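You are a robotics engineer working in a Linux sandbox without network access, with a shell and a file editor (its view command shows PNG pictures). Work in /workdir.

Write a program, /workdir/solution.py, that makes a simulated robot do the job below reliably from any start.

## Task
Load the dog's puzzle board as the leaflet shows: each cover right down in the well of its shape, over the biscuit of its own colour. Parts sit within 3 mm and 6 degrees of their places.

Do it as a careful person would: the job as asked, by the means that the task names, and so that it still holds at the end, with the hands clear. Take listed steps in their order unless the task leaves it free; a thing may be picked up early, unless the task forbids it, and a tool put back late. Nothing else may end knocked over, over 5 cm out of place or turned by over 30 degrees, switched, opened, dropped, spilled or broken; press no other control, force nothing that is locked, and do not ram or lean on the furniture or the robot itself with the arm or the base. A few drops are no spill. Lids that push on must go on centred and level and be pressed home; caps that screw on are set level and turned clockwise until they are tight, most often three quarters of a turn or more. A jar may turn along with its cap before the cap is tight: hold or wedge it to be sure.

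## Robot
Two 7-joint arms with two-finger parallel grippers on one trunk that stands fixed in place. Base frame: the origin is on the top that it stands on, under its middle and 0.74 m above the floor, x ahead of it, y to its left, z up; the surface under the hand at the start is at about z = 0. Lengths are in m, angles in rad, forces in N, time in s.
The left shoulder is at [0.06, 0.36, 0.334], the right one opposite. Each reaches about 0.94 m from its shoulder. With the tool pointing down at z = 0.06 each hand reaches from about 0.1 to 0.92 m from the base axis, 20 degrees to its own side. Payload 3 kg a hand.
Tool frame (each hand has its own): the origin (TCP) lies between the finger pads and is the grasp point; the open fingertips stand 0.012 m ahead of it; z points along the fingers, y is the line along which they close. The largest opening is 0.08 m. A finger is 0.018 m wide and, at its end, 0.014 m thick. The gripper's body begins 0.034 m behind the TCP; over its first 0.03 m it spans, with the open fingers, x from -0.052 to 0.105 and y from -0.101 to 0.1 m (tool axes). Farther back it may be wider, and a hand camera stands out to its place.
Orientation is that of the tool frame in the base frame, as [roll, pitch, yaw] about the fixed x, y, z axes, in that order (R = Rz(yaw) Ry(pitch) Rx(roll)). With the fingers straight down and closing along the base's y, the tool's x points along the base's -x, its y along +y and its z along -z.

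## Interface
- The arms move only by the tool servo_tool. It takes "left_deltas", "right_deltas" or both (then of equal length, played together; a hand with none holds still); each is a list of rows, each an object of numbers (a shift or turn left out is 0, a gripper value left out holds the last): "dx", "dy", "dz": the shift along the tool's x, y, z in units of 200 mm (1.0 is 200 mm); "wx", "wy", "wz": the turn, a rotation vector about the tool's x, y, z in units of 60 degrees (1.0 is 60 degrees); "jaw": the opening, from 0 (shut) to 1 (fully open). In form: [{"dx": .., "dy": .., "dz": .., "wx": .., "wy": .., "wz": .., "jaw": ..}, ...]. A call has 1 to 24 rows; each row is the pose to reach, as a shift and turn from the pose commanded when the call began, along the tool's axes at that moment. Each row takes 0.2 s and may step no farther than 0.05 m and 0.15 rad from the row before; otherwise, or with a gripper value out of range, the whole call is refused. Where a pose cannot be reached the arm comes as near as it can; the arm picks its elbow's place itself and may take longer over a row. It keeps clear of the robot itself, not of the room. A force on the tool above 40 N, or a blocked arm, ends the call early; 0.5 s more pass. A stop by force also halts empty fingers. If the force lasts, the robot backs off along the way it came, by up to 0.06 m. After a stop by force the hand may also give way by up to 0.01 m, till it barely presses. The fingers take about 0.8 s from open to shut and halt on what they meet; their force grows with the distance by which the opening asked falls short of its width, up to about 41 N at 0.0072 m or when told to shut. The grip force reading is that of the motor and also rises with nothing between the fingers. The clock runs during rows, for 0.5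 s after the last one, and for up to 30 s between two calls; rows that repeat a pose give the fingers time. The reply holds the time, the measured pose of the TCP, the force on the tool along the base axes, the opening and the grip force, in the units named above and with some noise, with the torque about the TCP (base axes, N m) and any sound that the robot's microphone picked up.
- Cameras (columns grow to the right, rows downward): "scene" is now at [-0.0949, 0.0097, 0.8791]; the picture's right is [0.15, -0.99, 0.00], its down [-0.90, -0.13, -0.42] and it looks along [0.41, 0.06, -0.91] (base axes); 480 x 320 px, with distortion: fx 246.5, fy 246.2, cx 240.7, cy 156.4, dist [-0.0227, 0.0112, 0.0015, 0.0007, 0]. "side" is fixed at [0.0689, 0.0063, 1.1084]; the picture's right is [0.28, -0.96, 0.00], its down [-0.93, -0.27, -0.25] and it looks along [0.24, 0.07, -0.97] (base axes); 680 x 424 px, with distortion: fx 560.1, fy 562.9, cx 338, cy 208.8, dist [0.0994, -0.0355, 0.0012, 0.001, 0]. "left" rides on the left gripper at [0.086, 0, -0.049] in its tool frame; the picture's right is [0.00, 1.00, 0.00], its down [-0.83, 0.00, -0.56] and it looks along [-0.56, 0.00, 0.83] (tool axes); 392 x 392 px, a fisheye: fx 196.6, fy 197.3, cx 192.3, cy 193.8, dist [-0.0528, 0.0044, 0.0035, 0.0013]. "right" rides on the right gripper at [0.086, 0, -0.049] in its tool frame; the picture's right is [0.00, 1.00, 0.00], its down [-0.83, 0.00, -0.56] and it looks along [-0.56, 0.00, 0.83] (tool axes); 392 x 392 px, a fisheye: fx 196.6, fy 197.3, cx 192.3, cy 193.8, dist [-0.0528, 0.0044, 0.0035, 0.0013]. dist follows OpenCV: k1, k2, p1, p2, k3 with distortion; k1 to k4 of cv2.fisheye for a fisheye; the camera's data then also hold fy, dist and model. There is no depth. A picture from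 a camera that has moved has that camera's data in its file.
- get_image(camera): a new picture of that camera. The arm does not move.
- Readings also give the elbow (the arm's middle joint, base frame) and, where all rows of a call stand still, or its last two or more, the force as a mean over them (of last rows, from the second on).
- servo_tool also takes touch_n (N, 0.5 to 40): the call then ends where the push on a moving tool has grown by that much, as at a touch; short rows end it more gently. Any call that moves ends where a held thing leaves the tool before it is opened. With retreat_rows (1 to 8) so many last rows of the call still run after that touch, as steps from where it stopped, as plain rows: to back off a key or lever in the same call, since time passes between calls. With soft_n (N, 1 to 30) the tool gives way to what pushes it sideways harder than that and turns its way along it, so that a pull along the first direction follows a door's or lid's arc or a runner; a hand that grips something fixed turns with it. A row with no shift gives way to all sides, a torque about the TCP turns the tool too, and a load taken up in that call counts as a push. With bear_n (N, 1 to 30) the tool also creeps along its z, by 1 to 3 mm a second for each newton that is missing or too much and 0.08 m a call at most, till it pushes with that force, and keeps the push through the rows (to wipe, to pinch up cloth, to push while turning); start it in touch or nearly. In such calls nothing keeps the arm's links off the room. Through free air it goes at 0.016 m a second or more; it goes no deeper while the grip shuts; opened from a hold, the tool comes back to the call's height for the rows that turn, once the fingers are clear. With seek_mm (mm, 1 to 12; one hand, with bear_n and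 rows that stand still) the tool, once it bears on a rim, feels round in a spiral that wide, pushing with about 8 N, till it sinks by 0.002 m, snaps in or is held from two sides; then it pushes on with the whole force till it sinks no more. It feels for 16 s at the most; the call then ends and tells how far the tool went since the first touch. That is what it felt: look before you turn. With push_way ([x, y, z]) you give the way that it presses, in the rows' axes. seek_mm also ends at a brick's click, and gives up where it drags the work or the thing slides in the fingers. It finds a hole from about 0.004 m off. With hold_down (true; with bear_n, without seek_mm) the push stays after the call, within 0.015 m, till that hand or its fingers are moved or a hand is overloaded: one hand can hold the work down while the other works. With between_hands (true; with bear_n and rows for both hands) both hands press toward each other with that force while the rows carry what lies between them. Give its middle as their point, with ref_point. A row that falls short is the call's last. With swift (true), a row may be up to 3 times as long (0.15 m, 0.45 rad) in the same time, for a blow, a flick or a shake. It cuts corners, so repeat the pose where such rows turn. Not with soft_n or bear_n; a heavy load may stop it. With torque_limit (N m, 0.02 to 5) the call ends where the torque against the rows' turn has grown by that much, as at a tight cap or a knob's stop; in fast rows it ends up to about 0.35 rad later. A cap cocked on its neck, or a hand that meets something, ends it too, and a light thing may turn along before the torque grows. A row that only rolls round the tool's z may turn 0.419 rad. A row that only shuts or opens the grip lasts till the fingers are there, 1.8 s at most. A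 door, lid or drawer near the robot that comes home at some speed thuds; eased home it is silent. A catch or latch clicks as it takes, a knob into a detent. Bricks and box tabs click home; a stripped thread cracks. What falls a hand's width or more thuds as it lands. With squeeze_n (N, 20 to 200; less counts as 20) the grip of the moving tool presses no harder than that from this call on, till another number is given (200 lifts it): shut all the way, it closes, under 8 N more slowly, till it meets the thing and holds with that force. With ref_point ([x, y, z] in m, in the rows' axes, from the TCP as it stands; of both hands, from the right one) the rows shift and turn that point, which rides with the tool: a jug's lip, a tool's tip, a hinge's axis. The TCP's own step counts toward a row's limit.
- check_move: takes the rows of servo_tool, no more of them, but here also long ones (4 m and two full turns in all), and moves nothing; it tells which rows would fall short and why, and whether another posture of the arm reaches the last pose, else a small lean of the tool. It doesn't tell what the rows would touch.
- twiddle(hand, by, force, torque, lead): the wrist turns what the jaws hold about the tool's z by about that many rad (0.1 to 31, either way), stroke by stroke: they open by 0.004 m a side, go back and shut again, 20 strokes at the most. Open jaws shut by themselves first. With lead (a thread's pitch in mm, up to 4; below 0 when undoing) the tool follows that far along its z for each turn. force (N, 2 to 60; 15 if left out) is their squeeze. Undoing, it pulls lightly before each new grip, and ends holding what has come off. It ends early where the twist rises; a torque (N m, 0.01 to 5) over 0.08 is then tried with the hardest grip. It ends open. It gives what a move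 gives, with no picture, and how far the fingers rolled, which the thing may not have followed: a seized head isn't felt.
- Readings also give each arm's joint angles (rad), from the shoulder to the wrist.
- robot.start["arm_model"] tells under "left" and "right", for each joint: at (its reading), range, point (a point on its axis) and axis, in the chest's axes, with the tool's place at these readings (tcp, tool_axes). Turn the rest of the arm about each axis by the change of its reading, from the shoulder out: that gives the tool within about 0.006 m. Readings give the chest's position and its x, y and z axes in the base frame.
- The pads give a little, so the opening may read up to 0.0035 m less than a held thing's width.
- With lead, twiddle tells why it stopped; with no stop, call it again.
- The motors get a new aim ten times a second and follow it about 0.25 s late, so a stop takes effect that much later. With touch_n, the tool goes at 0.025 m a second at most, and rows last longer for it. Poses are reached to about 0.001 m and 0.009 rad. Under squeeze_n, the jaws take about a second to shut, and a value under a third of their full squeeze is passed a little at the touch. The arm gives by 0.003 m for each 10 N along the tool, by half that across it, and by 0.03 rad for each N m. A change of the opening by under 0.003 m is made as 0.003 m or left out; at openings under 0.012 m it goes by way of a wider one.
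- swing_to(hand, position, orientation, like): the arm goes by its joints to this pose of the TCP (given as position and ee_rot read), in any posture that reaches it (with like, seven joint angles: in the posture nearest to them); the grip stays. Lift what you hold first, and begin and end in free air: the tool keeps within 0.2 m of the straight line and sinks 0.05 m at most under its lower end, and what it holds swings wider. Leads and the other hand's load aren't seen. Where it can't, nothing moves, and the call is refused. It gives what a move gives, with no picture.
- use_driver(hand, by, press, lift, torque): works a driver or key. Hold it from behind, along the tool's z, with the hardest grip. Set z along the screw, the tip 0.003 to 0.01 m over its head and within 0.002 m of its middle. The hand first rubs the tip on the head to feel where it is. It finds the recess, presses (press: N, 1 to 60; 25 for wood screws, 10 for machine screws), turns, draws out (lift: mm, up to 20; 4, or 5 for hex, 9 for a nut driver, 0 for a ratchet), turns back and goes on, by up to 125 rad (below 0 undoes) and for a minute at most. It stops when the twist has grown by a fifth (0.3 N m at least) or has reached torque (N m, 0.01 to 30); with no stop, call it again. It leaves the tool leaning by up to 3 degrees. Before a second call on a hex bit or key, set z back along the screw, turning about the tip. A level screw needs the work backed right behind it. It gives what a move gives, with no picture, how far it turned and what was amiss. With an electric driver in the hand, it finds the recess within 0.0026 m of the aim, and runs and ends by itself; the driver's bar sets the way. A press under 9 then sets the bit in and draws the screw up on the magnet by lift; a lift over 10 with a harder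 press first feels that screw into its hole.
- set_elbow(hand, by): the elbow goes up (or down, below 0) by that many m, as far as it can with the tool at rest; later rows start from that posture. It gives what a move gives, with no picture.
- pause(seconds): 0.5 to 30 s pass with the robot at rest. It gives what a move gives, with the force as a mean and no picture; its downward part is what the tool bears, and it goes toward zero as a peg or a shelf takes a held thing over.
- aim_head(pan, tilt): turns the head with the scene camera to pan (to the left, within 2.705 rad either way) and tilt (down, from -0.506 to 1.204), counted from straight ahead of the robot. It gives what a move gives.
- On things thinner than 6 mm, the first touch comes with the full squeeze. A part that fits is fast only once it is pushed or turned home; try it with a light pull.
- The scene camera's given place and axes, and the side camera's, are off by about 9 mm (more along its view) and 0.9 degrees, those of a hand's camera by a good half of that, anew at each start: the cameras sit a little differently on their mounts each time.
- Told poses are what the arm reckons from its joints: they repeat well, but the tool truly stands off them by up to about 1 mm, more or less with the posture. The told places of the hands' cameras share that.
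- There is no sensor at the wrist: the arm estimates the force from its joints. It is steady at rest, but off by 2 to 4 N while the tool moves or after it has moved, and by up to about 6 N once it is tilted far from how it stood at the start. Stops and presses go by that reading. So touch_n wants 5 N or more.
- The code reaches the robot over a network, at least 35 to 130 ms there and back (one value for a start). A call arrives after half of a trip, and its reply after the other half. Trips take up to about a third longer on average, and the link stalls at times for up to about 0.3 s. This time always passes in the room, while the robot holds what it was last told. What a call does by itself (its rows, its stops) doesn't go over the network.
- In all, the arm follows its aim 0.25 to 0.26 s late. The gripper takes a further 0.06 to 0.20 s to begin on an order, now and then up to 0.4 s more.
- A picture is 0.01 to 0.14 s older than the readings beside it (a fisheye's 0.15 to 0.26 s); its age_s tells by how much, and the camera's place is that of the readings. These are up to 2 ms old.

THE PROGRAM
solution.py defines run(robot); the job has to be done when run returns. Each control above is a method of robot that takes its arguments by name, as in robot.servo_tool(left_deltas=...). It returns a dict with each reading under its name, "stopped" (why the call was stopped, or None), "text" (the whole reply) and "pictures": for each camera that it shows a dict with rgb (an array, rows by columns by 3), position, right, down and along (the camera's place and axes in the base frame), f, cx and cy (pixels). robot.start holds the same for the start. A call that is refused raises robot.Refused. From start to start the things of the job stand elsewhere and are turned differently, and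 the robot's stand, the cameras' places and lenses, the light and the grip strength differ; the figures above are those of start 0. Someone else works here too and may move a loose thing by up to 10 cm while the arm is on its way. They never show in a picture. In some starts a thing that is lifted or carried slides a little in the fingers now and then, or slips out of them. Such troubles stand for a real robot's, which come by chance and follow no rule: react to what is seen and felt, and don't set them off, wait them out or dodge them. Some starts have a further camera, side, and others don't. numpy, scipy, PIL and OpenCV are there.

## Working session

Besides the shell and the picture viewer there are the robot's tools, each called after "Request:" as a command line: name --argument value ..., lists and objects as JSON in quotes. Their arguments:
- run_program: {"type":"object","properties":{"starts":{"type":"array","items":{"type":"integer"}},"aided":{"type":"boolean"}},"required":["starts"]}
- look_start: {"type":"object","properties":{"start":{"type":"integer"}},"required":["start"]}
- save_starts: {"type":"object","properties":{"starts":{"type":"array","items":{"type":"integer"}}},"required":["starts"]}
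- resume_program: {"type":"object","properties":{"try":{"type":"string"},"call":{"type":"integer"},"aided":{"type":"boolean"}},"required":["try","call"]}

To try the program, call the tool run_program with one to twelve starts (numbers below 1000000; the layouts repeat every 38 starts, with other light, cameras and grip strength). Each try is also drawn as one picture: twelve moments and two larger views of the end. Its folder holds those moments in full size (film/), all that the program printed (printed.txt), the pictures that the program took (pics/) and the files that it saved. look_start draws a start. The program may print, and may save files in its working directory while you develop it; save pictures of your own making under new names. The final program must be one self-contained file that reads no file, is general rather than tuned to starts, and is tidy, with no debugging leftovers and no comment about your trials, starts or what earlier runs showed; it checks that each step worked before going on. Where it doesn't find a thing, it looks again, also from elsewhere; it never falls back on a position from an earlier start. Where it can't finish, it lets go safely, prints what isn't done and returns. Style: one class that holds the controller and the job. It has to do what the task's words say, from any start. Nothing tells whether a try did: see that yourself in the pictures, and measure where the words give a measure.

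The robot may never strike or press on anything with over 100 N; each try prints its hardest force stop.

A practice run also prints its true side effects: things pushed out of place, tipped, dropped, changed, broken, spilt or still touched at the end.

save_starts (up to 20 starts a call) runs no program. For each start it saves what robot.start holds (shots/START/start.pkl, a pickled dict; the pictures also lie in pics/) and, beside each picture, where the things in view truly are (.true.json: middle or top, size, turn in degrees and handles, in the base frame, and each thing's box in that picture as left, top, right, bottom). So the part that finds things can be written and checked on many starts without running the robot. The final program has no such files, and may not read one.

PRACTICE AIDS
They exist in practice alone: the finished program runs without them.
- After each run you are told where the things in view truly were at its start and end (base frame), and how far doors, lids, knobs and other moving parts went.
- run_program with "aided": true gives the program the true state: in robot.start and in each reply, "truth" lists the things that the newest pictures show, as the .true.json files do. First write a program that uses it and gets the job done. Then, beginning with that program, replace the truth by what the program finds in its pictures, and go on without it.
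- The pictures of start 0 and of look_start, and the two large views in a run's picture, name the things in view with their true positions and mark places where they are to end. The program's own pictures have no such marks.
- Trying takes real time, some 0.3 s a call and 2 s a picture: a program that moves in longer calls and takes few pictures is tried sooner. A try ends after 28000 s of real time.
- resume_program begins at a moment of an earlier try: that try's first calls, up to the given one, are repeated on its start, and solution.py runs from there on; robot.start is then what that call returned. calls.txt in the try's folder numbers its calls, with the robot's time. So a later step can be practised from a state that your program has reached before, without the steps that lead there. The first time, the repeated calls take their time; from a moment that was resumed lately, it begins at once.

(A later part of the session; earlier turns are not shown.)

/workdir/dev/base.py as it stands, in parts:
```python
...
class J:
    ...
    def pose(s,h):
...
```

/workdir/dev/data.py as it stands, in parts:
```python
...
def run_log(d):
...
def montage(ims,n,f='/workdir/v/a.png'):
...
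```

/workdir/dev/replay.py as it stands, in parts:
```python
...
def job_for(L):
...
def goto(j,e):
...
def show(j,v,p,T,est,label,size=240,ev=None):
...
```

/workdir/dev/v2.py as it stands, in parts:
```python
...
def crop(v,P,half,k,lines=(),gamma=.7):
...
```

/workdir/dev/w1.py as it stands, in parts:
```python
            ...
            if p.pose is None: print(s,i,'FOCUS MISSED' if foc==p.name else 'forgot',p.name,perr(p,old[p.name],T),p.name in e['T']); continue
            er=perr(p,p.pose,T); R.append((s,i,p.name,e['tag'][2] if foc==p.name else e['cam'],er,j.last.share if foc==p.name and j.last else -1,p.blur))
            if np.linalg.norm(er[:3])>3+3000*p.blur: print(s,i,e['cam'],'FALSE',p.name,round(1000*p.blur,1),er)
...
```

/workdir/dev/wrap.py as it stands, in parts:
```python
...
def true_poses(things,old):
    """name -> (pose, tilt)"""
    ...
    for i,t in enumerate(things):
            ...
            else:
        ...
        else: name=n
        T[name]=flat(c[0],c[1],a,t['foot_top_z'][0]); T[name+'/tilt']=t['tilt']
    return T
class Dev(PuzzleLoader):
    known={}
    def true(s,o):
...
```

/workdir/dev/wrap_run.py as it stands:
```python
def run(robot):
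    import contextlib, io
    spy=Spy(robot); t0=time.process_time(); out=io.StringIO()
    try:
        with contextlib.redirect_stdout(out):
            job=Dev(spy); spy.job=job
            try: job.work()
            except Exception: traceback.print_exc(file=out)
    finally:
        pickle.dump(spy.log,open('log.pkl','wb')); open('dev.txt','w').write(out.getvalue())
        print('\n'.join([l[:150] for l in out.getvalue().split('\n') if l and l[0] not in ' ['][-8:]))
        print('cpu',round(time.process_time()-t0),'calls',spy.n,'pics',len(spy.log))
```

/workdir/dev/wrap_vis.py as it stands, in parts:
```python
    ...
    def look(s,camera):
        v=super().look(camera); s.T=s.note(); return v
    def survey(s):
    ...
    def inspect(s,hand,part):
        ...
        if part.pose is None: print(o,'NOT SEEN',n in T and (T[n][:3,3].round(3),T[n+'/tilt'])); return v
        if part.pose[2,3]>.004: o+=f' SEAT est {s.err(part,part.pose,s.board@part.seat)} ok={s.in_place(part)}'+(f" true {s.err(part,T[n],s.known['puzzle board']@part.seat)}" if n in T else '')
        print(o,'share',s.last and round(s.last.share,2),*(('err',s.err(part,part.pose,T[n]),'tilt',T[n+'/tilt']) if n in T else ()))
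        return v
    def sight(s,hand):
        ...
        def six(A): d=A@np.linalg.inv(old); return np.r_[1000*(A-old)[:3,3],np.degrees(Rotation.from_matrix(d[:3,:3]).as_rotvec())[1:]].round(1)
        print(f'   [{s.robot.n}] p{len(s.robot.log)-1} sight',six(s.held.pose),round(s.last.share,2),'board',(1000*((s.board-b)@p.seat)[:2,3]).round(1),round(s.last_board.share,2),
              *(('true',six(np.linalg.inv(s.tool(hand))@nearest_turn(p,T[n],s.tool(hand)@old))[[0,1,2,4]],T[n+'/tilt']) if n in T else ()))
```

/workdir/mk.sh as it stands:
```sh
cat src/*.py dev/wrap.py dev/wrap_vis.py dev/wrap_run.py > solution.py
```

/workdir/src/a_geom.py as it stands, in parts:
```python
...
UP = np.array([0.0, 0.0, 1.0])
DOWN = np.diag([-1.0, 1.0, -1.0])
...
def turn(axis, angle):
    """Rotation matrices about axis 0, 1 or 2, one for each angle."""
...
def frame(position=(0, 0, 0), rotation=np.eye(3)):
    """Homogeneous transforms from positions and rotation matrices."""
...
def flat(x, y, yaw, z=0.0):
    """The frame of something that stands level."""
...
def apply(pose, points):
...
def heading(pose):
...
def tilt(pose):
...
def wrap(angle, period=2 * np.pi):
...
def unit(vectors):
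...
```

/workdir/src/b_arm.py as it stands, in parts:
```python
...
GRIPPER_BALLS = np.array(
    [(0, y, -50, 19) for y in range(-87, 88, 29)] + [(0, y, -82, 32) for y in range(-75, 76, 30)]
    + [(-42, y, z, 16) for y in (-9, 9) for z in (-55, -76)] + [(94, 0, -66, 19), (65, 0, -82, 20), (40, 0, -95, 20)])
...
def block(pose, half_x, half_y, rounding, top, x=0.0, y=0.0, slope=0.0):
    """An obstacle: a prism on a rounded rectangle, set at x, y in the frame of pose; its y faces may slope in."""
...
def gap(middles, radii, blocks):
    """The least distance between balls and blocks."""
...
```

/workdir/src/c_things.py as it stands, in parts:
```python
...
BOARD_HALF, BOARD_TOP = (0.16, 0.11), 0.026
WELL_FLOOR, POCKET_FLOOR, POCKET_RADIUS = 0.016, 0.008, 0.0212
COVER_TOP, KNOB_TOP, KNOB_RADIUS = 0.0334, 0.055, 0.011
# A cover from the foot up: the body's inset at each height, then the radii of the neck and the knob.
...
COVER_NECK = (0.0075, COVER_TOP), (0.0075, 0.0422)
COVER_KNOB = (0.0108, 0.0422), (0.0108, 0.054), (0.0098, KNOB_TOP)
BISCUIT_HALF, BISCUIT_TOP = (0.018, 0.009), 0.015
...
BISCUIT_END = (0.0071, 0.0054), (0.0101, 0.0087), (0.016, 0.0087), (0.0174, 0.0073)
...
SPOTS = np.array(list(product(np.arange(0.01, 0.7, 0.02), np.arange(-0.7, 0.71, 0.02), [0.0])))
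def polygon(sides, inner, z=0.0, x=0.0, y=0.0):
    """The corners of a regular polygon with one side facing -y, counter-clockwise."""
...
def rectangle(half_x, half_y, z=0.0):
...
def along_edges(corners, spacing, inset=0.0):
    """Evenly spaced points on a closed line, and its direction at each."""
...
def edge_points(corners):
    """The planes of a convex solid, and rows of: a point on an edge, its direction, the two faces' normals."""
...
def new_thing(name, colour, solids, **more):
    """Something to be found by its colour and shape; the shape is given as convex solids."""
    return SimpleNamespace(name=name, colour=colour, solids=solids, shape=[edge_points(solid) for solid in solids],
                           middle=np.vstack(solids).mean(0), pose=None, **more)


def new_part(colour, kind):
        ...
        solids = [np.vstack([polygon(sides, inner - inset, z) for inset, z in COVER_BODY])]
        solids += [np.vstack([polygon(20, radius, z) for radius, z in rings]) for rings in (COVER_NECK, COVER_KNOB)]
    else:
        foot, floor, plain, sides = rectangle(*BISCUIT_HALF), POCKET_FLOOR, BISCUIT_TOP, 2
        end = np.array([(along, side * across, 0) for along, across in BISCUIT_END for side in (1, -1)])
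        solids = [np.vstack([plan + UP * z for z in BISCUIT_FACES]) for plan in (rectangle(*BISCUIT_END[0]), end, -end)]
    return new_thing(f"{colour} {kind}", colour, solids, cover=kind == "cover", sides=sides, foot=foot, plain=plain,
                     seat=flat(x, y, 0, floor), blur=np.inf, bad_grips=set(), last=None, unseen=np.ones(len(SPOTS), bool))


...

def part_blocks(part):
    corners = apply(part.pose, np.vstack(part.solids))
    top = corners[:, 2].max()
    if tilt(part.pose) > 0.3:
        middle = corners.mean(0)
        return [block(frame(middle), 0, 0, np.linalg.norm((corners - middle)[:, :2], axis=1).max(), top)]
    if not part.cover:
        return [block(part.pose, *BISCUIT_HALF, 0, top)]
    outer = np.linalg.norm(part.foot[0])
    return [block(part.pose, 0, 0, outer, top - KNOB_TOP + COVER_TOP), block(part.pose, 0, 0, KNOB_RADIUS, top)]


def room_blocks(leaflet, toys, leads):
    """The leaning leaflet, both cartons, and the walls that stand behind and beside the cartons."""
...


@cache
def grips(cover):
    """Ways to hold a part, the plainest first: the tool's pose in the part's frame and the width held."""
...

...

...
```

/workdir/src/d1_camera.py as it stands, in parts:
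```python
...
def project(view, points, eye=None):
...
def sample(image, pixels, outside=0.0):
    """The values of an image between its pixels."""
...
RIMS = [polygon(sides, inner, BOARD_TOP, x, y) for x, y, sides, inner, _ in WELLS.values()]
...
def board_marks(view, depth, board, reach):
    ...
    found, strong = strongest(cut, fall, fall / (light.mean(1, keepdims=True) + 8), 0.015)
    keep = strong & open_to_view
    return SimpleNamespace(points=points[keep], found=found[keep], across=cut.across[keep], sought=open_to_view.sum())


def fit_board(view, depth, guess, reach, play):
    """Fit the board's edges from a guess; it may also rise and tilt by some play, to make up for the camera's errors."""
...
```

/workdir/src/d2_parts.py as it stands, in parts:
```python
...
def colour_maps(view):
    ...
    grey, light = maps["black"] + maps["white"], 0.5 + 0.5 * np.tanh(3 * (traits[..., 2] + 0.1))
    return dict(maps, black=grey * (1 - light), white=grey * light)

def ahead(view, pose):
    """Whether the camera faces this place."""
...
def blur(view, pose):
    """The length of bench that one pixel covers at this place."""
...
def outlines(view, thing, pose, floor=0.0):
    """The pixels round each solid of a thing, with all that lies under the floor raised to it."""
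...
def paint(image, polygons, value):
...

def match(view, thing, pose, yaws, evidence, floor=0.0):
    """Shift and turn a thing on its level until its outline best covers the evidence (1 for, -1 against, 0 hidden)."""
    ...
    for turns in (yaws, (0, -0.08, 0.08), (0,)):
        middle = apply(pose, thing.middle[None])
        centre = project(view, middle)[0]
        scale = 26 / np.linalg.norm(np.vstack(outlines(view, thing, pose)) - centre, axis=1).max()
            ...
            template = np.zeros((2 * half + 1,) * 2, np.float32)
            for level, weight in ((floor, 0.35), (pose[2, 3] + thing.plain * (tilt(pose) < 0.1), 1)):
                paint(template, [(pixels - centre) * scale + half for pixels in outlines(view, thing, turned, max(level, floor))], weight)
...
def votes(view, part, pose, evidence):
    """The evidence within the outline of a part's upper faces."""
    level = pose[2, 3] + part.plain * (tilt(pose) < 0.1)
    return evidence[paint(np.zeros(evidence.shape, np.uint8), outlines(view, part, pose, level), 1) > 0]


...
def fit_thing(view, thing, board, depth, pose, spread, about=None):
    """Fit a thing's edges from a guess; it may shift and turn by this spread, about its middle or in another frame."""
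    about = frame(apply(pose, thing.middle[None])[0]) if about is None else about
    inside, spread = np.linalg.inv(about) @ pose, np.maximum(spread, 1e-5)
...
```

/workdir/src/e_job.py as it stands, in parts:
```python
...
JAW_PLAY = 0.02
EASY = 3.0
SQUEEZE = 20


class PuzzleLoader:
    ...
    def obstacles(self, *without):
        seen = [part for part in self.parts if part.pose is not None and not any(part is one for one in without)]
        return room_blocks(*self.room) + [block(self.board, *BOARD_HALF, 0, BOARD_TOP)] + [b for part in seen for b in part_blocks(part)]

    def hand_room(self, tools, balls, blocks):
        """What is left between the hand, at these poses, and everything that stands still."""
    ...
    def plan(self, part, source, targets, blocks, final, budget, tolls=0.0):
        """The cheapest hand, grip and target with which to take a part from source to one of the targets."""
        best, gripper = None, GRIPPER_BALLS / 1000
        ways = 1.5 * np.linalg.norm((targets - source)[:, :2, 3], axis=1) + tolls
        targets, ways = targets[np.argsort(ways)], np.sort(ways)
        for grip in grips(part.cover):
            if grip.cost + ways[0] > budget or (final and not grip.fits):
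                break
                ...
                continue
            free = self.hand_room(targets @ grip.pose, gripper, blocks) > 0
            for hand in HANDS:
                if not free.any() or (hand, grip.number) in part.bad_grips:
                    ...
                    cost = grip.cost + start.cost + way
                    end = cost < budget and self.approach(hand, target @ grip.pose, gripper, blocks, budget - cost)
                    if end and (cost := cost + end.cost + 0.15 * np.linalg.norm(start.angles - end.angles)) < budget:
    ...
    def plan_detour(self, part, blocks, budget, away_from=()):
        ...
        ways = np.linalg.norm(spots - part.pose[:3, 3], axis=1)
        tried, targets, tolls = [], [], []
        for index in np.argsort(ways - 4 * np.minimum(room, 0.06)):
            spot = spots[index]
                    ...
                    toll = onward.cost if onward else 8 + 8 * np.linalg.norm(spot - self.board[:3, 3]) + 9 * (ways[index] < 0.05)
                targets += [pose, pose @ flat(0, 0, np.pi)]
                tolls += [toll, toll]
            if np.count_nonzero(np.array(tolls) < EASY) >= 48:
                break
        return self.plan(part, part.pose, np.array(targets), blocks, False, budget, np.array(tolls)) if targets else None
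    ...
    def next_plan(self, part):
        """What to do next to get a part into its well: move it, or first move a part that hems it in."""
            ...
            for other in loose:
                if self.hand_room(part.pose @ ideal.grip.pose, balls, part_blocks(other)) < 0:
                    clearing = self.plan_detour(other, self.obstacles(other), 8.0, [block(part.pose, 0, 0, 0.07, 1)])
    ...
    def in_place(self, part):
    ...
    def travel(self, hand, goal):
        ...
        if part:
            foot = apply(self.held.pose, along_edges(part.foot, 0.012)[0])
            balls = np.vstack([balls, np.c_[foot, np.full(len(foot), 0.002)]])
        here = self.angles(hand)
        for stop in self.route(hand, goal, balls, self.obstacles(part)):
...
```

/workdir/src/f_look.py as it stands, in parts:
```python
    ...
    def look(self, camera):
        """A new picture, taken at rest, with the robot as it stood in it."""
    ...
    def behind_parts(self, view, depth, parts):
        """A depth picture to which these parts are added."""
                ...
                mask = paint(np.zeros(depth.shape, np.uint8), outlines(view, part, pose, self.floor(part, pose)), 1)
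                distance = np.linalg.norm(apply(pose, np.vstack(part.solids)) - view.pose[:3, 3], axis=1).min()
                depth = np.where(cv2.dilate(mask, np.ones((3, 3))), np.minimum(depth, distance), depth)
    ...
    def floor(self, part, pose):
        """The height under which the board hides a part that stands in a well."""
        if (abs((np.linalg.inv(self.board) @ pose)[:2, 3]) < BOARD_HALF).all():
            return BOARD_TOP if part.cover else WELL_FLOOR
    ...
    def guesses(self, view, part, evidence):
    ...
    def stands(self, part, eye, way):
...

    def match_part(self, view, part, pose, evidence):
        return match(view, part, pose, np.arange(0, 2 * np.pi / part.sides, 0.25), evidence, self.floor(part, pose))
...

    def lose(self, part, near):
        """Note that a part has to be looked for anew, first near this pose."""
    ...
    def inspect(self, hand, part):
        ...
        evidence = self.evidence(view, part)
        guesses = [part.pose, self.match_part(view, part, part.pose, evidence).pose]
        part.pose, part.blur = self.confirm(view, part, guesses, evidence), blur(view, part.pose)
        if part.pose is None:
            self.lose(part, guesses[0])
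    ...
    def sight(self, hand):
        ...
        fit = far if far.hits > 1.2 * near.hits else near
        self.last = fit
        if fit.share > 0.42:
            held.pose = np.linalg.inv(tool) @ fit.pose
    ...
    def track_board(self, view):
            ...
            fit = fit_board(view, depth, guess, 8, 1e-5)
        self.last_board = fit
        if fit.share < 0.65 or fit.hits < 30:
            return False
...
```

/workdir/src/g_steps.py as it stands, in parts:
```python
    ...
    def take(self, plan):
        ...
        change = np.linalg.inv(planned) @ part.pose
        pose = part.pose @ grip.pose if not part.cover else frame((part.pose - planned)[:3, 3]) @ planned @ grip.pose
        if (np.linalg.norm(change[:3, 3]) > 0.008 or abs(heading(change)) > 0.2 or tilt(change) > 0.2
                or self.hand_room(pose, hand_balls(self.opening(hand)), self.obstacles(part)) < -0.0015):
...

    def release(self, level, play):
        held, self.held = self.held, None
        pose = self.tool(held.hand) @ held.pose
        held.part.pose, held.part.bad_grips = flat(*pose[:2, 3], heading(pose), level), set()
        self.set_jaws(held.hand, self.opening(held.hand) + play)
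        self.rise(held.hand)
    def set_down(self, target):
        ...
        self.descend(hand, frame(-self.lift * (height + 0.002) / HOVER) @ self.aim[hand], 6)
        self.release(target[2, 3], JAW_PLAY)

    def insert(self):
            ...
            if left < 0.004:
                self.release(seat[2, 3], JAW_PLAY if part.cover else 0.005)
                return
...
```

```bash
cd /workdir; grep -B8 -A6 "white cover slipped" runs/017_start103/dev.txt | cut -c1-170; grep -h "STOP\|SEEK\|SOUND\|TRUTH\|posture" runs/017*/dev.txt | cut -c1-170; cat >> dev/replay.py <<'E'
def own(s):
    L=run_log(s); known={}
    for e in L:
        T=true_poses(e['truth'] or [],known); known.update(T); e['T']=T; e['known']=dict(known); e['m']=L[-1]['mounts']; e['b']=L[8]['board']
    j=job_for(L); return L,j
def at(j,e):
    goto(j,e); j.board=e['board']
    for p in j.parts: p.pose=e['parts'][p.name]
    return j.look(e['cam'])
E
cat > dev/w6.py <<'E'
exec(open('/workdir/dev/replay.py').read())
L,j=own('102'); e=[e for e in L if e['tag'][1:3]==['look','sight'] or 'sight' in e['tag']][-1]; v=at(j,e)
depth=j.behind_parts(v,v.depth,j.parts); b=fit_board(v,depth,j.board,5,1e-5); print(b.share,b.hits)
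P=np.vstack([along_edges(r,.004)[0] for r in RIMS]+[along_edges(rectangle(*BOARD_HALF,BOARD_TOP),.006)[0]])
c=v.pose[:3,3]+.1*v.pose[:3,2]
ims=[crop(v,c,196,1,[(project(v,apply(j.board,P)),(255,0,0)),(b.marks.found,(0,255,255))])]
L,j=own('103')
for i in(40,42): ims.append(L[i]['pic']['rgb'])
montage([cv2.resize(i,(480,480)) for i in ims],3)
E
OMP_NUM_THREADS=1 python dev/w6.py
```

```text
   [232] p35 inspect share 0.85 err [-0.2  1.3 -0.   0. ] tilt 0
   [240] p36 sight [-0.8  0.   0.2 -0.2 -2.4] 0.89 board [-1.8  0.4] 0.97 true [ 0.1 -0.1 -0.2 -0. ] 0
   [242] down: left 2.6 [0.7, -1.0, 0.4] opening 0.0207
   [246] p37 inspect SEAT est [ 0.5  1.1 -0.   0. ] ok=True true [0.6 0.3 0.  0. ] share 0.83 err [-0.1 -0.3 -0.   0. ] tilt 0
[246] t=296 white cover left final=True cost 1.7 lean 0 w22 sh0
   [250] p38 inspect share 0.77 err [-1.5  1.2  0.  -0.8] tilt 0
   [256] STOP swing_to stopped (left hand): the held thing left the tool; the commanded pose is now the measured one
   [256] posture off [ 0.86  0.15  0.14  2.38 -0.04  0.61 -0.18] [0.119, 0.042, -0.068, 2.717, -0.026, 0.384, 0.747]
the white cover slipped out of the fingers
   [260] SEARCH white cover 1 pics [0.335 0.342 0.   ] [ 0.331  0.345 -0.025]
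[260] t=313 white cover right final=True cost 1.6 lean 0 w22 sh0
   [265] p40 inspect NOT SEEN (array([ 0.331,  0.345, -0.025]), 122)
the white cover is no longer where it was
   [269] SEARCH white cover 1 pics [0.335 0.342 0.   ] [ 0.331  0.345 -0.025]
[269] t=325 white cover right final=True cost 1.6 lean 0 w22 sh0
   [259] TRUTH moved green cover 54 mm from [0.369 0.202 0.   ] to [0.4   0.246 0.   ] turn 1 tilt 0
   [259] TRUTH moved yellow cover 78 mm from [ 0.491 -0.398  0.   ] to [ 0.473 -0.474  0.   ] turn -10 tilt 0
   [46] TRUTH moved yellow biscuit 5 mm from [ 0.234 -0.117  0.   ] to [ 0.234 -0.112  0.   ] turn 8 tilt 0
   [81] TRUTH moved red biscuit 84 mm from [0.176 0.088 0.   ] to [0.094 0.108 0.   ] turn 9 tilt 0
   [256] STOP swing_to stopped (left hand): the held thing left the tool; the commanded pose is now the measured one
   [256] posture off [ 0.86  0.15  0.14  2.38 -0.04  0.61 -0.18] [0.119, 0.042, -0.068, 2.717, -0.026, 0.384, 0.747]
   [384] STOP swing_to stopped (right hand): the held thing left the tool; the commanded pose is now the measured one
0.6022727272727273 53
```

View /workdir/v/a.png

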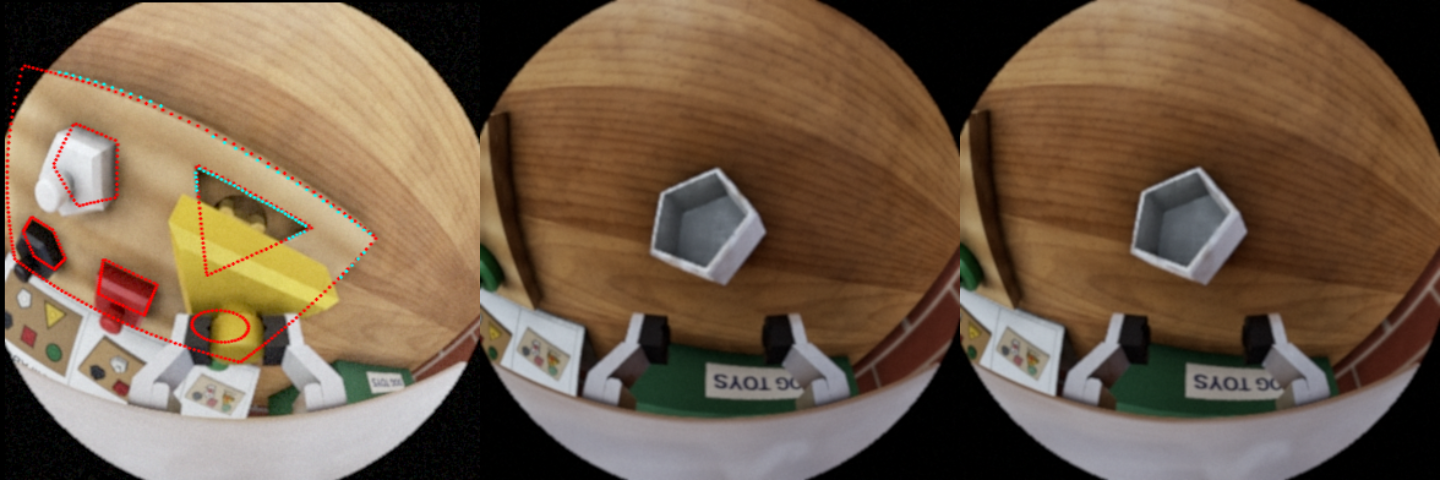

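```bash
cd /workdir; head -8 runs/017_start103/dev.txt | cut -c1-170; sed -n 28,48p runs/017_start103/calls.txt | cut -c1-150; cat > dev/w6.py <<'E'
exec(open('/workdir/dev/replay.py').read())
L,j=own('103')
for i in range(10): print(i,L[i]['n'],L[i]['tag'][:3],L[i]['T'].get('yellow biscuit',np.eye(4))[:2,3]*1000,L[i]['parts']['yellow biscuit'] is not None and L[i]['parts']['yellow biscuit'][:2,3]*1000)
montage([cv2.resize(L[i]['pic']['rgb'],(392,392)) for i in(7,8,9)],3)
E
OMP_NUM_THREADS=1 python dev/w6.py
```

```text
   survey: missing [] [-0.3  0.5] [4.  0.5]
[28] t=37 black biscuit left final=False cost 8.4 lean -34 w36 sh13
   [35] p7 inspect share 0.69 err [-1.2 -1.2  0.  -0.9] tilt 0
   [42] down: left 2.0 [0.6, -0.1, 0.7] opening 0.0348
   [46] TRUTH moved yellow biscuit 5 mm from [ 0.234 -0.117  0.   ] to [ 0.234 -0.112  0.   ] turn 8 tilt 0
   [46] p8 inspect share 0.8 err [-2.1  0.  -0.  -0.5] tilt 0
[46] t=64 black biscuit left final=True cost 0.8 lean 0 w18 sh0
   [50] p9 inspect share 0.74 err [-0.8 -0.3 -0.   0. ] tilt 0
28 37.2 s get_image
29 41.2 s servo_tool
30 43.2 s swing_to
31 45.1 s swing_to
32 46.9 s swing_to
33 48.8 s swing_to
34 49.8 s pause
35 49.9 s get_image
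36 50.9 s servo_tool
37 50.9 s check_move
38 53.0 s servo_tool
39 54.0 s servo_tool
40 55.1 s servo_tool
41 57.1 s swing_to
42 60.2 s servo_tool
43 61.3 s servo_tool
44 62.5 s servo_tool
45 63.5 s pause
46 63.6 s get_image
47 65.0 s servo_tool
48 68.6 s swing_to
0 6 ['look', 'look', 'survey'] [ 234. -117.] False
1 10 ['look', 'look', 'survey'] [ 234. -117.] False
2 13 ['look', 'look', 'survey'] [ 234. -117.] False
3 16 ['look', 'look', 'survey'] [ 234. -117.] False
4 22 ['look', 'look', 'survey'] [ 234. -117.] False
5 25 ['look', 'look', 'survey'] [ 234. -117.] False
6 28 ['look', 'look', 'survey'] [ 234. -117.] False
7 35 ['look', 'look', 'inspect'] [ 234. -117.] [ 231.9 -112.9]
8 46 ['look', 'look', 'inspect'] [ 234. -112.] [ 231.9 -112.9]
9 50 ['look', 'look', 'inspect'] [ 234. -112.] [ 233.9 -111.8]
```

View /workdir/v/a.png

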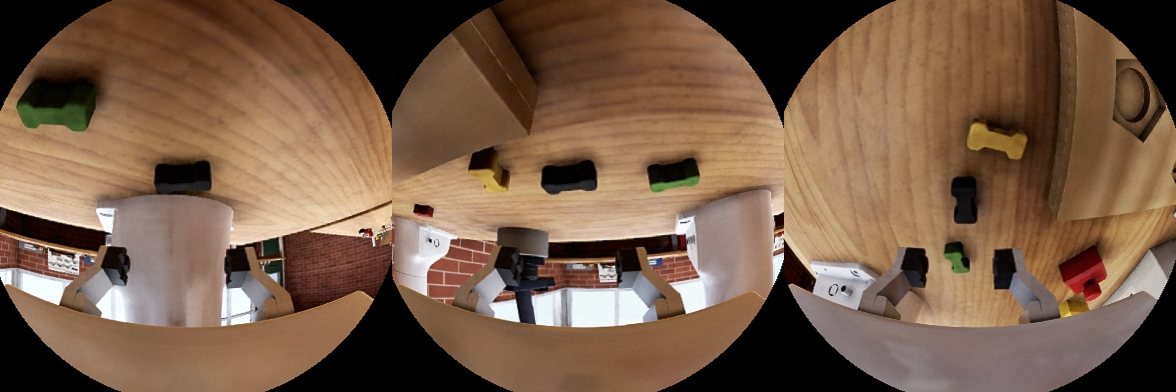

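```bash
cd /workdir; python - <<'E'
def sub(p,*pairs):
    s=open(p).read()
    for a,b in zip(pairs[::2],pairs[1::2]):
        assert s.count(a)==1,(p,a,s.count(a)); s=s.replace(a,b)
    open(p,'w').write(s)
def between(p,a,b,new):
    s=open(p).read(); i=s.index(a); j=s.index(b,i) if b else len(s); open(p,'w').write(s[:i]+new+s[j:])
open('dev/ed.py','w').write('''def sub(p,*pairs):
    s=open(p).read()
    for a,b in zip(pairs[::2],pairs[1::2]):
        assert s.count(a)==1,(p,a,s.count(a)); s=s.replace(a,b)
    open(p,'w').write(s)
def between(p,a,b,new):
    s=open(p).read(); i=s.index(a); j=s.index(b,i) if b else len(s); open(p,'w').write(s[:i]+new+s[j:])
''')
sub('src/d1_camera.py','''    keep = strong & open_to_view
    return SimpleNamespace(points=points[keep], found=found[keep], across=cut.across[keep], sought=open_to_view.sum())
''','''    keep, on_rim = strong & open_to_view, np.arange(len(points)) < len(points) - len(edges[-1][0])
    return SimpleNamespace(points=points[keep], found=found[keep], across=cut.across[keep],
                           sought=np.count_nonzero(keep | open_to_view & on_rim))
''')
sub('src/c_things.py','''    return SimpleNamespace(name=name, colour=colour, solids=solids, shape=[edge_points(solid) for solid in solids],
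                           middle=np.vstack(solids).mean(0), pose=None, **more)
''','''    corners = np.vstack(solids)
    return SimpleNamespace(name=name, colour=colour, solids=solids, shape=[edge_points(solid) for solid in solids],
                           corners=corners, middle=corners.mean(0) * UP, pose=None, **more)
''',
'''for rings in (COVER_NECK, COVER_KNOB)]
''','''for rings in (COVER_NECK, COVER_KNOB)]
        solids.append(np.vstack([polygon(sides, inner - COVER_WALL, z) for z in (-0.0004, 0.0004)]))
        on_knob = np.arctan2(COVER_KNOB[1][1] - plain, COVER_KNOB[1][0] - inner)
        tipped = [turn(0, np.pi / 2), turn(0, on_knob)]
''',
'''(rectangle(*BISCUIT_END[0]), end, -end)]
''','''(rectangle(*BISCUIT_END[0]), end, -end)]
        tipped = [turn(0, np.pi / 2), turn(1, np.pi / 2)]
''',
"COVER_TOP, KNOB_TOP, KNOB_RADIUS = 0.0334, 0.055, 0.011","COVER_WALL, COVER_TOP, KNOB_TOP, KNOB_RADIUS = 0.003, 0.0334, 0.055, 0.011",
"plain=plain,\n                     seat=","plain=plain, tipped=tipped,\n                     seat=",
'''def part_blocks(part):
    corners = apply(part.pose, np.vstack(part.solids))
''','''def middle_of(thing, pose):
    return apply(pose, thing.middle[None])[0]


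def resting(part, rotation):
    """A part turned in this way and set on the level, with its middle over the origin."""
    return frame((*-(rotation @ part.middle)[:2], -(part.corners @ rotation[2]).min() * (rotation[2, 2] < 1)), rotation)


def part_blocks(part, pose):
    corners = apply(pose, part.corners)
''')
between('src/c_things.py','    top = corners[:, 2].max()','def room_blocks','''    top = corners[:, 2].max()
    if tilt(pose) > 0.3:
        middle = middle_of(part, pose)
        return [block(frame(middle), 0, 0, np.linalg.norm((corners - middle)[:, :2], axis=1).max(), top)]
    if not part.cover:
        return [block(pose, *BISCUIT_HALF, 0, top)]
    outer = np.linalg.norm(part.foot[0])
    return [block(pose, 0, 0, outer, top - KNOB_TOP + COVER_TOP), block(pose, 0, 0, KNOB_RADIUS, top)]


''')
s=open('src/c_things.py').read()
s=s.replace("def grips(cover):","def plain_grips(cover):")
s+='''def righting_grips(part, pose):
    """Ways to hold a part that lies tipped over, such that the hand can set it on its foot."""
    upper, found = np.arctan2(pose[2, 1], pose[2, 0]), []
    if part.cover:
        height, back, width = 0.048, 0.006, 2 * KNOB_RADIUS
    else:
        upper -= wrap(upper, np.pi / 2)
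        by_ends = abs(np.sin(upper)) > 0.5
        height, back, width = BISCUIT_TOP / 2, 0.012 * by_ends, 2 * BISCUIT_HALF[not by_ends]
    for lean, side in product(np.radians([45, 57, 66, 74, 82, 90]), (0, np.pi)):
        tool = flat(0, 0, upper) @ frame(UP * height, turn(1, lean)) @ flat(0, 0, side) @ frame(UP * back, DOWN)
        if gap(apply(tool, GRIPPER_BALLS[:, :3] / 1000), GRIPPER_BALLS[:, 3] / 1000, part_blocks(part, frame())) > 0:
            found.append(SimpleNamespace(cost=lean, pose=tool, width=width, fits=False, number=-1 - len(found)))
    return found


'''
open('src/c_things.py','w').write(s)

sub('src/e_job.py',"for b in part_blocks(part)]","for b in part_blocks(part, part.pose)]","part_blocks(other))","part_blocks(other, other.pose))",
"        for grip in grips(part.cover):\n","        for grip in righting_grips(part, source) if tilt(source) > TIPPED else plain_grips(part.cover):\n",
"        best, gripper = None, GRIPPER_BALLS / 1000\n","        best = None\n",
'''            free = self.hand_room(targets @ grip.pose, gripper, blocks) > 0
''','''            outside = GRIPPER_BALLS / 1000 if final else balls
            free = self.hand_room(targets @ grip.pose, outside, blocks) > 0
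''',"target @ grip.pose, gripper, blocks, budget - cost","target @ grip.pose, outside, blocks, budget - cost",
'''                targets += [pose, pose @ flat(0, 0, np.pi)]
                tolls += [toll, toll]
            if np.count_nonzero(np.array(tolls) < EASY) >= 48:
''','''                for about, (stance, extra) in product((0, np.pi), stances):
                    targets.append(pose @ flat(0, 0, about) @ stance)
                    tolls.append(toll + extra)
            if np.count_nonzero(np.array(tolls) < EASY) >= 48:
''',
'''        tried, targets, tolls = [], [], []
''','''        tried, targets, tolls, stances = [], [], [], [(np.eye(4), 0.0)]
        if tilt(part.pose) > TIPPED:
            axis = unit(np.cross(part.pose[2, :3], UP))
            stances += [(resting(part, Rotation.from_rotvec(axis * left).as_matrix()), 3 * left) for left in (0.22, 0.42)]
''',
"EASY = 3.0\n","EASY = 3.0\nTIPPED = 0.9\n",
'''            foot = apply(self.held.pose, along_edges(part.foot, 0.012)[0])
            balls = np.vstack([balls, np.c_[foot, np.full(len(foot), 0.002)]])
''','''            foot = np.vstack([along_edges(part.foot, 0.012)[0], part.foot[::1 + part.sides // 9]])
            rims = apply(self.held.pose, np.vstack([foot, foot + UP * part.plain]))
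            balls = np.vstack([balls, np.c_[rims, np.full(len(rims), 0.002)]])
''')

sub('src/d2_parts.py',"        middle = apply(pose, thing.middle[None])\n","        middle = middle_of(thing, pose)[None]\n",
"(pose[2, 3] + thing.plain * (tilt(pose) < 0.1), 1)","(plain_level(thing, pose), 1)",
'''    level = pose[2, 3] + part.plain * (tilt(pose) < 0.1)
    return evidence[paint(np.zeros(evidence.shape, np.uint8), outlines(view, part, pose, level), 1) > 0]
''','''    return evidence[paint(np.zeros(evidence.shape, np.uint8), outlines(view, part, pose, plain_level(part, pose)), 1) > 0]
''',
'def match(view','''def plain_level(thing, pose):
    """The height above which a thing shows its own colour; upright walls mirror the wood."""
    return pose[2, 3] + thing.plain if tilt(pose) < 0.1 else 0.0


def match(view''',
"frame(apply(pose, thing.middle[None])[0]) if about","frame(middle_of(thing, pose)) if about",
"    return dict(maps, black=grey * (1 - light), white=grey * light)","    return dict(maps, black=grey * (1 - 0.7 * light), white=grey * (0.3 + 0.7 * light))")

sub('src/f_look.py',"apply(pose, np.vstack(part.solids))","apply(pose, part.corners)",
"(abs((np.linalg.inv(self.board) @ pose)[:2, 3]) < BOARD_HALF).all()","(abs(middle_of(part, np.linalg.inv(self.board) @ pose)[:2]) < BOARD_HALF).all()",
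"        self.last = fit\n","","        self.last_board = fit\n","")
between('src/f_look.py','    def match_part','    def lose','''    def fit_part(self, view, part, pose, evidence, spread=(0.003, 0.003, 0, 0, 0, 0.08)):
        """Fit a part's edges from a guess; its merit is nil unless enough of them show and its colour bears it out."""
        depth = self.behind_parts(view, view.depth, [other for other in self.parts if other is not part])
        fit = fit_thing(view, part, self.board, depth, pose, spread)
        fit.merit = fit.share * (fit.hits > 25 and votes(view, part, fit.pose, evidence).sum() > 0)
        return fit

    def match_part(self, view, part, pose, evidence, yaws=None):
        yaws = np.arange(0, 2 * np.pi / part.sides, 0.25) if yaws is None else yaws
        return match(view, part, pose, yaws, evidence, self.floor(part, pose))

    def odd_fits(self, view, part, pose, evidence):
        """Fits of a part that shows about here, but tipped over or askew."""
        eye, tried, fits = view.pose[:3, 3], [], []
        for stand in self.stands(part, eye, middle_of(part, pose) - eye):
            upright = self.match_part(view, part, stand, evidence).pose
            fits.append(self.fit_part(view, part, upright, evidence, (0.005, 0.005, 0.005, 0.15, 0.15, 0.1)))
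            for rotation, yaw in product(part.tipped, np.arange(8 if part.cover else 4) * np.pi / 4):
                guess = stand @ flat(0, 0, yaw) @ resting(part, rotation)
                tried.append(self.match_part(view, part, guess, evidence, (-0.26, 0, 0.26)))
        tried = sorted(tried, key=lambda one: -one.overlap)[:6]
        return fits + [self.fit_part(view, part, one.pose, evidence, (0.003, 0.003, 0, 0, 0, 0.15)) for one in tried]

    def recognise(self, view, part, guesses, evidence, odd):
        """The exact pose of a part that is thought to be near these poses, or None; odd, it may also have tipped."""
        best = max((self.fit_part(view, part, pose, evidence) for pose in guesses), key=lambda fit: fit.merit)
        if odd and best.merit < 0.68:
            other = max(self.odd_fits(view, part, guesses[-1], evidence), key=lambda fit: fit.merit, default=best)
            best = other if other.merit > max(0.55, best.merit + 0.1) else best
        return best.pose if best.merit > 0.42 else None

    def locate(self, view, part):
        """Look for a part wherever its colour shows, unless it is known better; forget a place that is seen empty."""
        evidence = self.evidence(view, part)
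        if part.pose is not None and ahead(view, part.pose):
            said = votes(view, part, part.pose, evidence)
            if said.sum() > 0 and blur(view, part.pose) > part.blur:
                return
            if len(said) > 60 and said.mean() < -0.8 and blur(view, part.pose) < (0.005 if part.cover else 0.002):
                self.lose(part, part.pose)
        if self.in_place(part):
            return
        tried = [self.match_part(view, part, pose, evidence) for pose in self.guesses(view, part, evidence)]
        least, roughest = (0.5 if part.cover else 0.7, 0.008) if part.pose is None else (0.85, 0.003)
        for found in sorted(tried, key=lambda one: -one.overlap):
            pose, rough = found.pose, blur(view, found.pose)
            odd = part.last is not None and rough < 0.002
            if found.overlap < (0.45 if odd else 0.6) or found.shown < least or rough > roughest:
                continue
            if rough < 0.002:
                pose = self.recognise(view, part, [pose], evidence, odd)
            if pose is not None:
                if part.pose is None or np.linalg.norm((pose - part.pose)[:3, 3]) > 0.008 + 5 * rough:
                    part.blur, part.bad_grips = np.inf, set()
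                if rough < part.blur:
                    part.pose, part.blur = pose, rough
                return
        if part.pose is None:
            part.unseen &= (sample(evidence, project(view, SPOTS)) > -0.9) | (blur(view, frame(SPOTS)) > 0.002)

''')
sub('src/f_look.py','''        guesses = [part.pose, self.match_part(view, part, part.pose, evidence).pose]
        part.pose, part.blur = self.confirm(view, part, guesses, evidence), blur(view, part.pose)
''','''        guesses = [part.pose, self.match_part(view, part, part.pose, evidence).pose]
        part.pose, part.blur = self.recognise(view, part, guesses, evidence, True), blur(view, part.pose)
''')
sub('src/g_steps.py','''    def release(self, level, play):
        held, self.held = self.held, None
        pose = self.tool(held.hand) @ held.pose
        held.part.pose, held.part.bad_grips = flat(*pose[:2, 3], heading(pose), level), set()
''','''    def release(self, play):
        """Open the fingers and rise; a part that is nearly upright is taken to settle on its foot."""
        held, self.held = self.held, None
        pose = self.tool(held.hand) @ held.pose
        if tilt(pose) < 0.6:
            lowest = apply(pose, held.part.foot)[:, 2].min()
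            level = min((0, held.part.seat[2, 3], BOARD_TOP), key=lambda height: abs(height - lowest))
            pose = flat(*pose[:2, 3], heading(pose), level)
        held.part.pose, held.part.bad_grips = pose, set()
''',"self.release(target[2, 3], JAW_PLAY)","self.release(JAW_PLAY)","self.release(seat[2, 3], JAW_PLAY if","self.release(JAW_PLAY if",
"        pose = part.pose @ grip.pose if not part.cover else frame((part.pose - planned)[:3, 3]) @ planned @ grip.pose\n",
"        upright_knob = part.cover and tilt(planned) < 0.1\n        pose = (frame((part.pose - planned)[:3, 3]) @ planned if upright_knob else part.pose) @ grip.pose\n")
sub('dev/wrap.py',"class Dev(PuzzleLoader):\n","""LAST={}
def spied(f):
    def g(*a,**k): LAST[f.__name__]=o=f(*a,**k); LAST.setdefault('all',[]).append(o); return o
    return g
fit_thing=spied(fit_thing); fit_board=spied(fit_board)
class Dev(PuzzleLoader):
""")
sub('dev/wrap.py',"T[name+'/tilt']=t['tilt']","T[name+'/tilt']=t['tilt']; T[name+'/centre']=np.array(t['centre'])")
sub('dev/wrap_vis.py',"s.last and round(s.last.share,2)","share(part.pose)","round(s.last.share,2),'board'","share(s.tool(hand)@s.held.pose),'board'","s.last_board.share","LAST['fit_board'].share",
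"        v=super().look(camera); s.T","        LAST['all']=[]; v=super().look(camera); s.T",
"        if part.pose[2,3]>.004: o+=","""        if n in T and max(T[n+'/tilt'],np.degrees(tilt(part.pose)))>4:
            c=(part.corners.max(0)+part.corners.min(0))/2; print(o,'ODD est tilt',round(np.degrees(tilt(part.pose))),'true',T[n+'/tilt'],T[n+'/centre'],'centre err',(1000*(apply(part.pose,c[None])[0]-T[n+'/centre'])).round(1),'share',share(part.pose)); return v
        if part.pose[2,3]>.004: o+=""")
sub('dev/wrap.py',"fit_thing=spied","def share(P): return next((round(float(f.share),2) for f in LAST['all'] if np.allclose(f.pose,P,atol=1e-6)),None)\nfit_thing=spied")
sub('dev/w1.py',"j.last.share if foc==p.name and j.last else -1","0")
E
cat > dev/w6.py <<'E'
exec(open('/workdir/dev/replay.py').read())
L,j=own('103'); ims=[]
for i in(40,):
    e=L[i]; v=at(j,e); p=j.P['white cover']; ev=j.evidence(v,p); t0=time.time()
    print('upright',j.fit_part(v,p,j.match_part(v,p,p.pose,ev).pose,ev).merit)
    F=j.odd_fits(v,p,p.pose,ev); print(time.time()-t0,[(round(np.degrees(tilt(f.pose))),round(f.share,2),round(f.merit,2)) for f in F],[t for t in e['truth'] if 'five' in t['name']])
    for f in sorted(F,key=lambda f:-f.merit)[:4]: ims.append(show(j,v,p,f.pose,None,f'{f.merit:.2f}',300))
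    j.inspect(e['cam'],p); print(np.round(p.pose,3).tolist()); t0=time.time()
    pl=j.next_plan(p); print(time.time()-t0,pl.hand,pl.cost,pl.grip.cost,np.degrees(tilt(pl.target)),pl.target[:3,3]*1000,pl.start.angles,pl.end.angles)
montage(ims,4)
E
OMP_NUM_THREADS=1 python dev/w6.py;  OMP_NUM_THREADS=1 python dev/w1.py | grep -v missing
```

```text
upright 0.345703125
0.5921764373779297 [(8, np.float64(0.52), np.float64(0.52)), (121, np.float64(0.5), np.float64(0.5)), (121, np.float64(0.52), np.float64(0.52)), (90, np.float64(0.3), np.float64(0.3)), (121, np.float64(0.37), np.float64(0.37)), (90, np.float64(0.28), np.float64(0.28)), (90, np.float64(0.32), np.float64(0.32))] [{'name': 'five-sided cover', 'centre': [0.331, 0.342, 0.024], 'size': [0.063, 0.06, 0.055], 'yaw': -174.0, 'tilt': 122, 'foot_top_z': [-0.025, 0.072]}]
46 21 forgot green cover [ 57.6 -35.1   0.    0. ] True
62 19 had no/wrong green biscuit
66 7 had no/wrong black biscuit
72 7 had no/wrong black biscuit
runs/012_start0 14 right FALSE white biscuit 0.9 [ 2.8  2.3 -6.6  1.2]
runs/012_start0 17 right FALSE white biscuit 0.9 [-5.4  3.3 -5.4  0.3]
runs/012_start0 18 right FALSE white biscuit 1.0 [-3.5 -4.1 -5.4 -3.8]
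runs/012_start0 20 right FALSE white biscuit 1.0 [-0.1  5.3 -5.8 -0.9]
runs/012_start0 23 left FALSE white biscuit 2.0 [-3.6 31.2 18.   0.5]
time/pic 0.26
take black biscuit   11 rms [0.9 0.9 0.  0.5] max [1.6 1.9 0.  1.2] min share 0
take red biscuit     9 rms [0.7 0.7 0.  0.7] max [1.2 1.7 0.  1.5] min share 0
take green biscuit   14 rms [0.9 0.8 0.  0.9] max [2.1 1.8 0.  1.7] min share 0
take white biscuit   14 rms [1.2 1.4 1.4 1.2] max [3.5 4.1 5.4 3.8] min share 0
take yellow biscuit  13 rms [1.  0.9 0.  0.4] max [2.  1.8 0.  0.7] min share 0
take black cover     8 rms [1.  0.5 0.  0.5] max [1.7 0.8 0.  0.7] min share 0
take red cover       9 rms [0.5 0.3 0.  0.3] max [0.7 0.6 0.  0.5] min share 0
take green cover     8 rms [0.5 0.6 0.  0. ] max [0.9 1.  0.  0. ] min share 0
take white cover     8 rms [1.  0.4 0.9 0.7] max [2.  0.6 2.7 1.1] min share 0
take yellow cover    8 rms [0.7 0.7 0.  0.5] max [1.3 1.4 0.  0.7] min share 0
put black biscuit   11 rms [0.9 0.9 0.  0.3] max [1.8 1.5 0.  0.7] min share 0
put red biscuit     9 rms [0.8 0.7 0.  1.1] max [1.5 1.7 0.  2.2] min share 0
put green biscuit   10 rms [0.8 0.6 0.  1.1] max [1.9 1.3 0.  3.2] min share 0
put white biscuit   13 rms [1.8 1.9 2.9 0.6] max [5.4 5.3 6.6 1.2] min share 0
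put yellow biscuit  12 rms [0.6 0.6 0.  0.5] max [1.1 1.2 0.  0.9] min share 0
put black cover     8 rms [0.7 0.4 0.  0.3] max [0.9 0.8 0.  0.7] min share 0
put red cover       9 rms [0.6 0.5 0.  0.2] max [1.1 0.8 0.  0.4] min share 0
put green cover     8 rms [0.4 1.  0.  0. ] max [0.7 1.5 0.  0. ] min share 0
put white cover     8 rms [0.8 0.9 1.3 0.4] max [1.4 1.6 2.7 0.9] min share 0
put yellow cover    8 rms [0.6 0.5 0.  0.4] max [1.1 0.7 0.  0.7] min share 0Traceback (most recent call last):
  File "/workdir/dev/w6.py", line 8, in <module>
    j.inspect(e['cam'],p); print(np.round(p.pose,3).tolist()); t0=time.time()
                                 ~~~~~~~~^^^^^^^^^^
    return _wrapfunc(a, 'round', decimals=decimals, out=out)
    return _wrapit(obj, method, *args, **kwds)
    result = getattr(arr, method)(*args, **kwds)
TypeError: unsupported operand type(s) for *: 'NoneType' and 'float'
```

```bash
cd /workdir; ls; wc -l src/*.py; cat mk.sh; ls dev; ls -d runs/* 2>/dev/null | tail -8
```

```text
dev
mk.sh
pics
runs
shots
solution.py
src
start0
v
   72 src/a_geom.py
  119 src/b_arm.py
  173 src/c_things.py
  239 src/d1_camera.py
  145 src/d2_parts.py
  290 src/e_job.py
  263 src/f_look.py
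  148 src/g_steps.py
 1449 total
cat src/*.py dev/wrap.py dev/wrap_vis.py dev/wrap_run.py > solution.py
base.py
cam.py
col.py
cv.py
data.py
ed.py
fix21.pkl
fixL0.npy
g.py
labels.pkl
ld.py
mast.py
ov.py
r1.py
r2.py
r3.py
replay.py
room.py
t1.py
t2.py
t3.py
t4.py
t5.py
t6.py
t7.py
t8.py
top.py
truth.py
v1.py
v2.py
v3.py
v3b.py
v4.py
v5.py
v6.py
v6b.py
v6c.py
v6d.py
v7.py
v8.py
v9.py
w1.pkl
w1.py
w2.py
w3.py
w4.py
w5.py
w6.py
wrap.py
wrap_run.py
wrap_truth.py
wrap_vis.py
runs/016_start65
runs/016_start66
runs/016_start69
runs/016_start72
runs/017_start101
runs/017_start102
runs/017_start103
runs/017_start104
```

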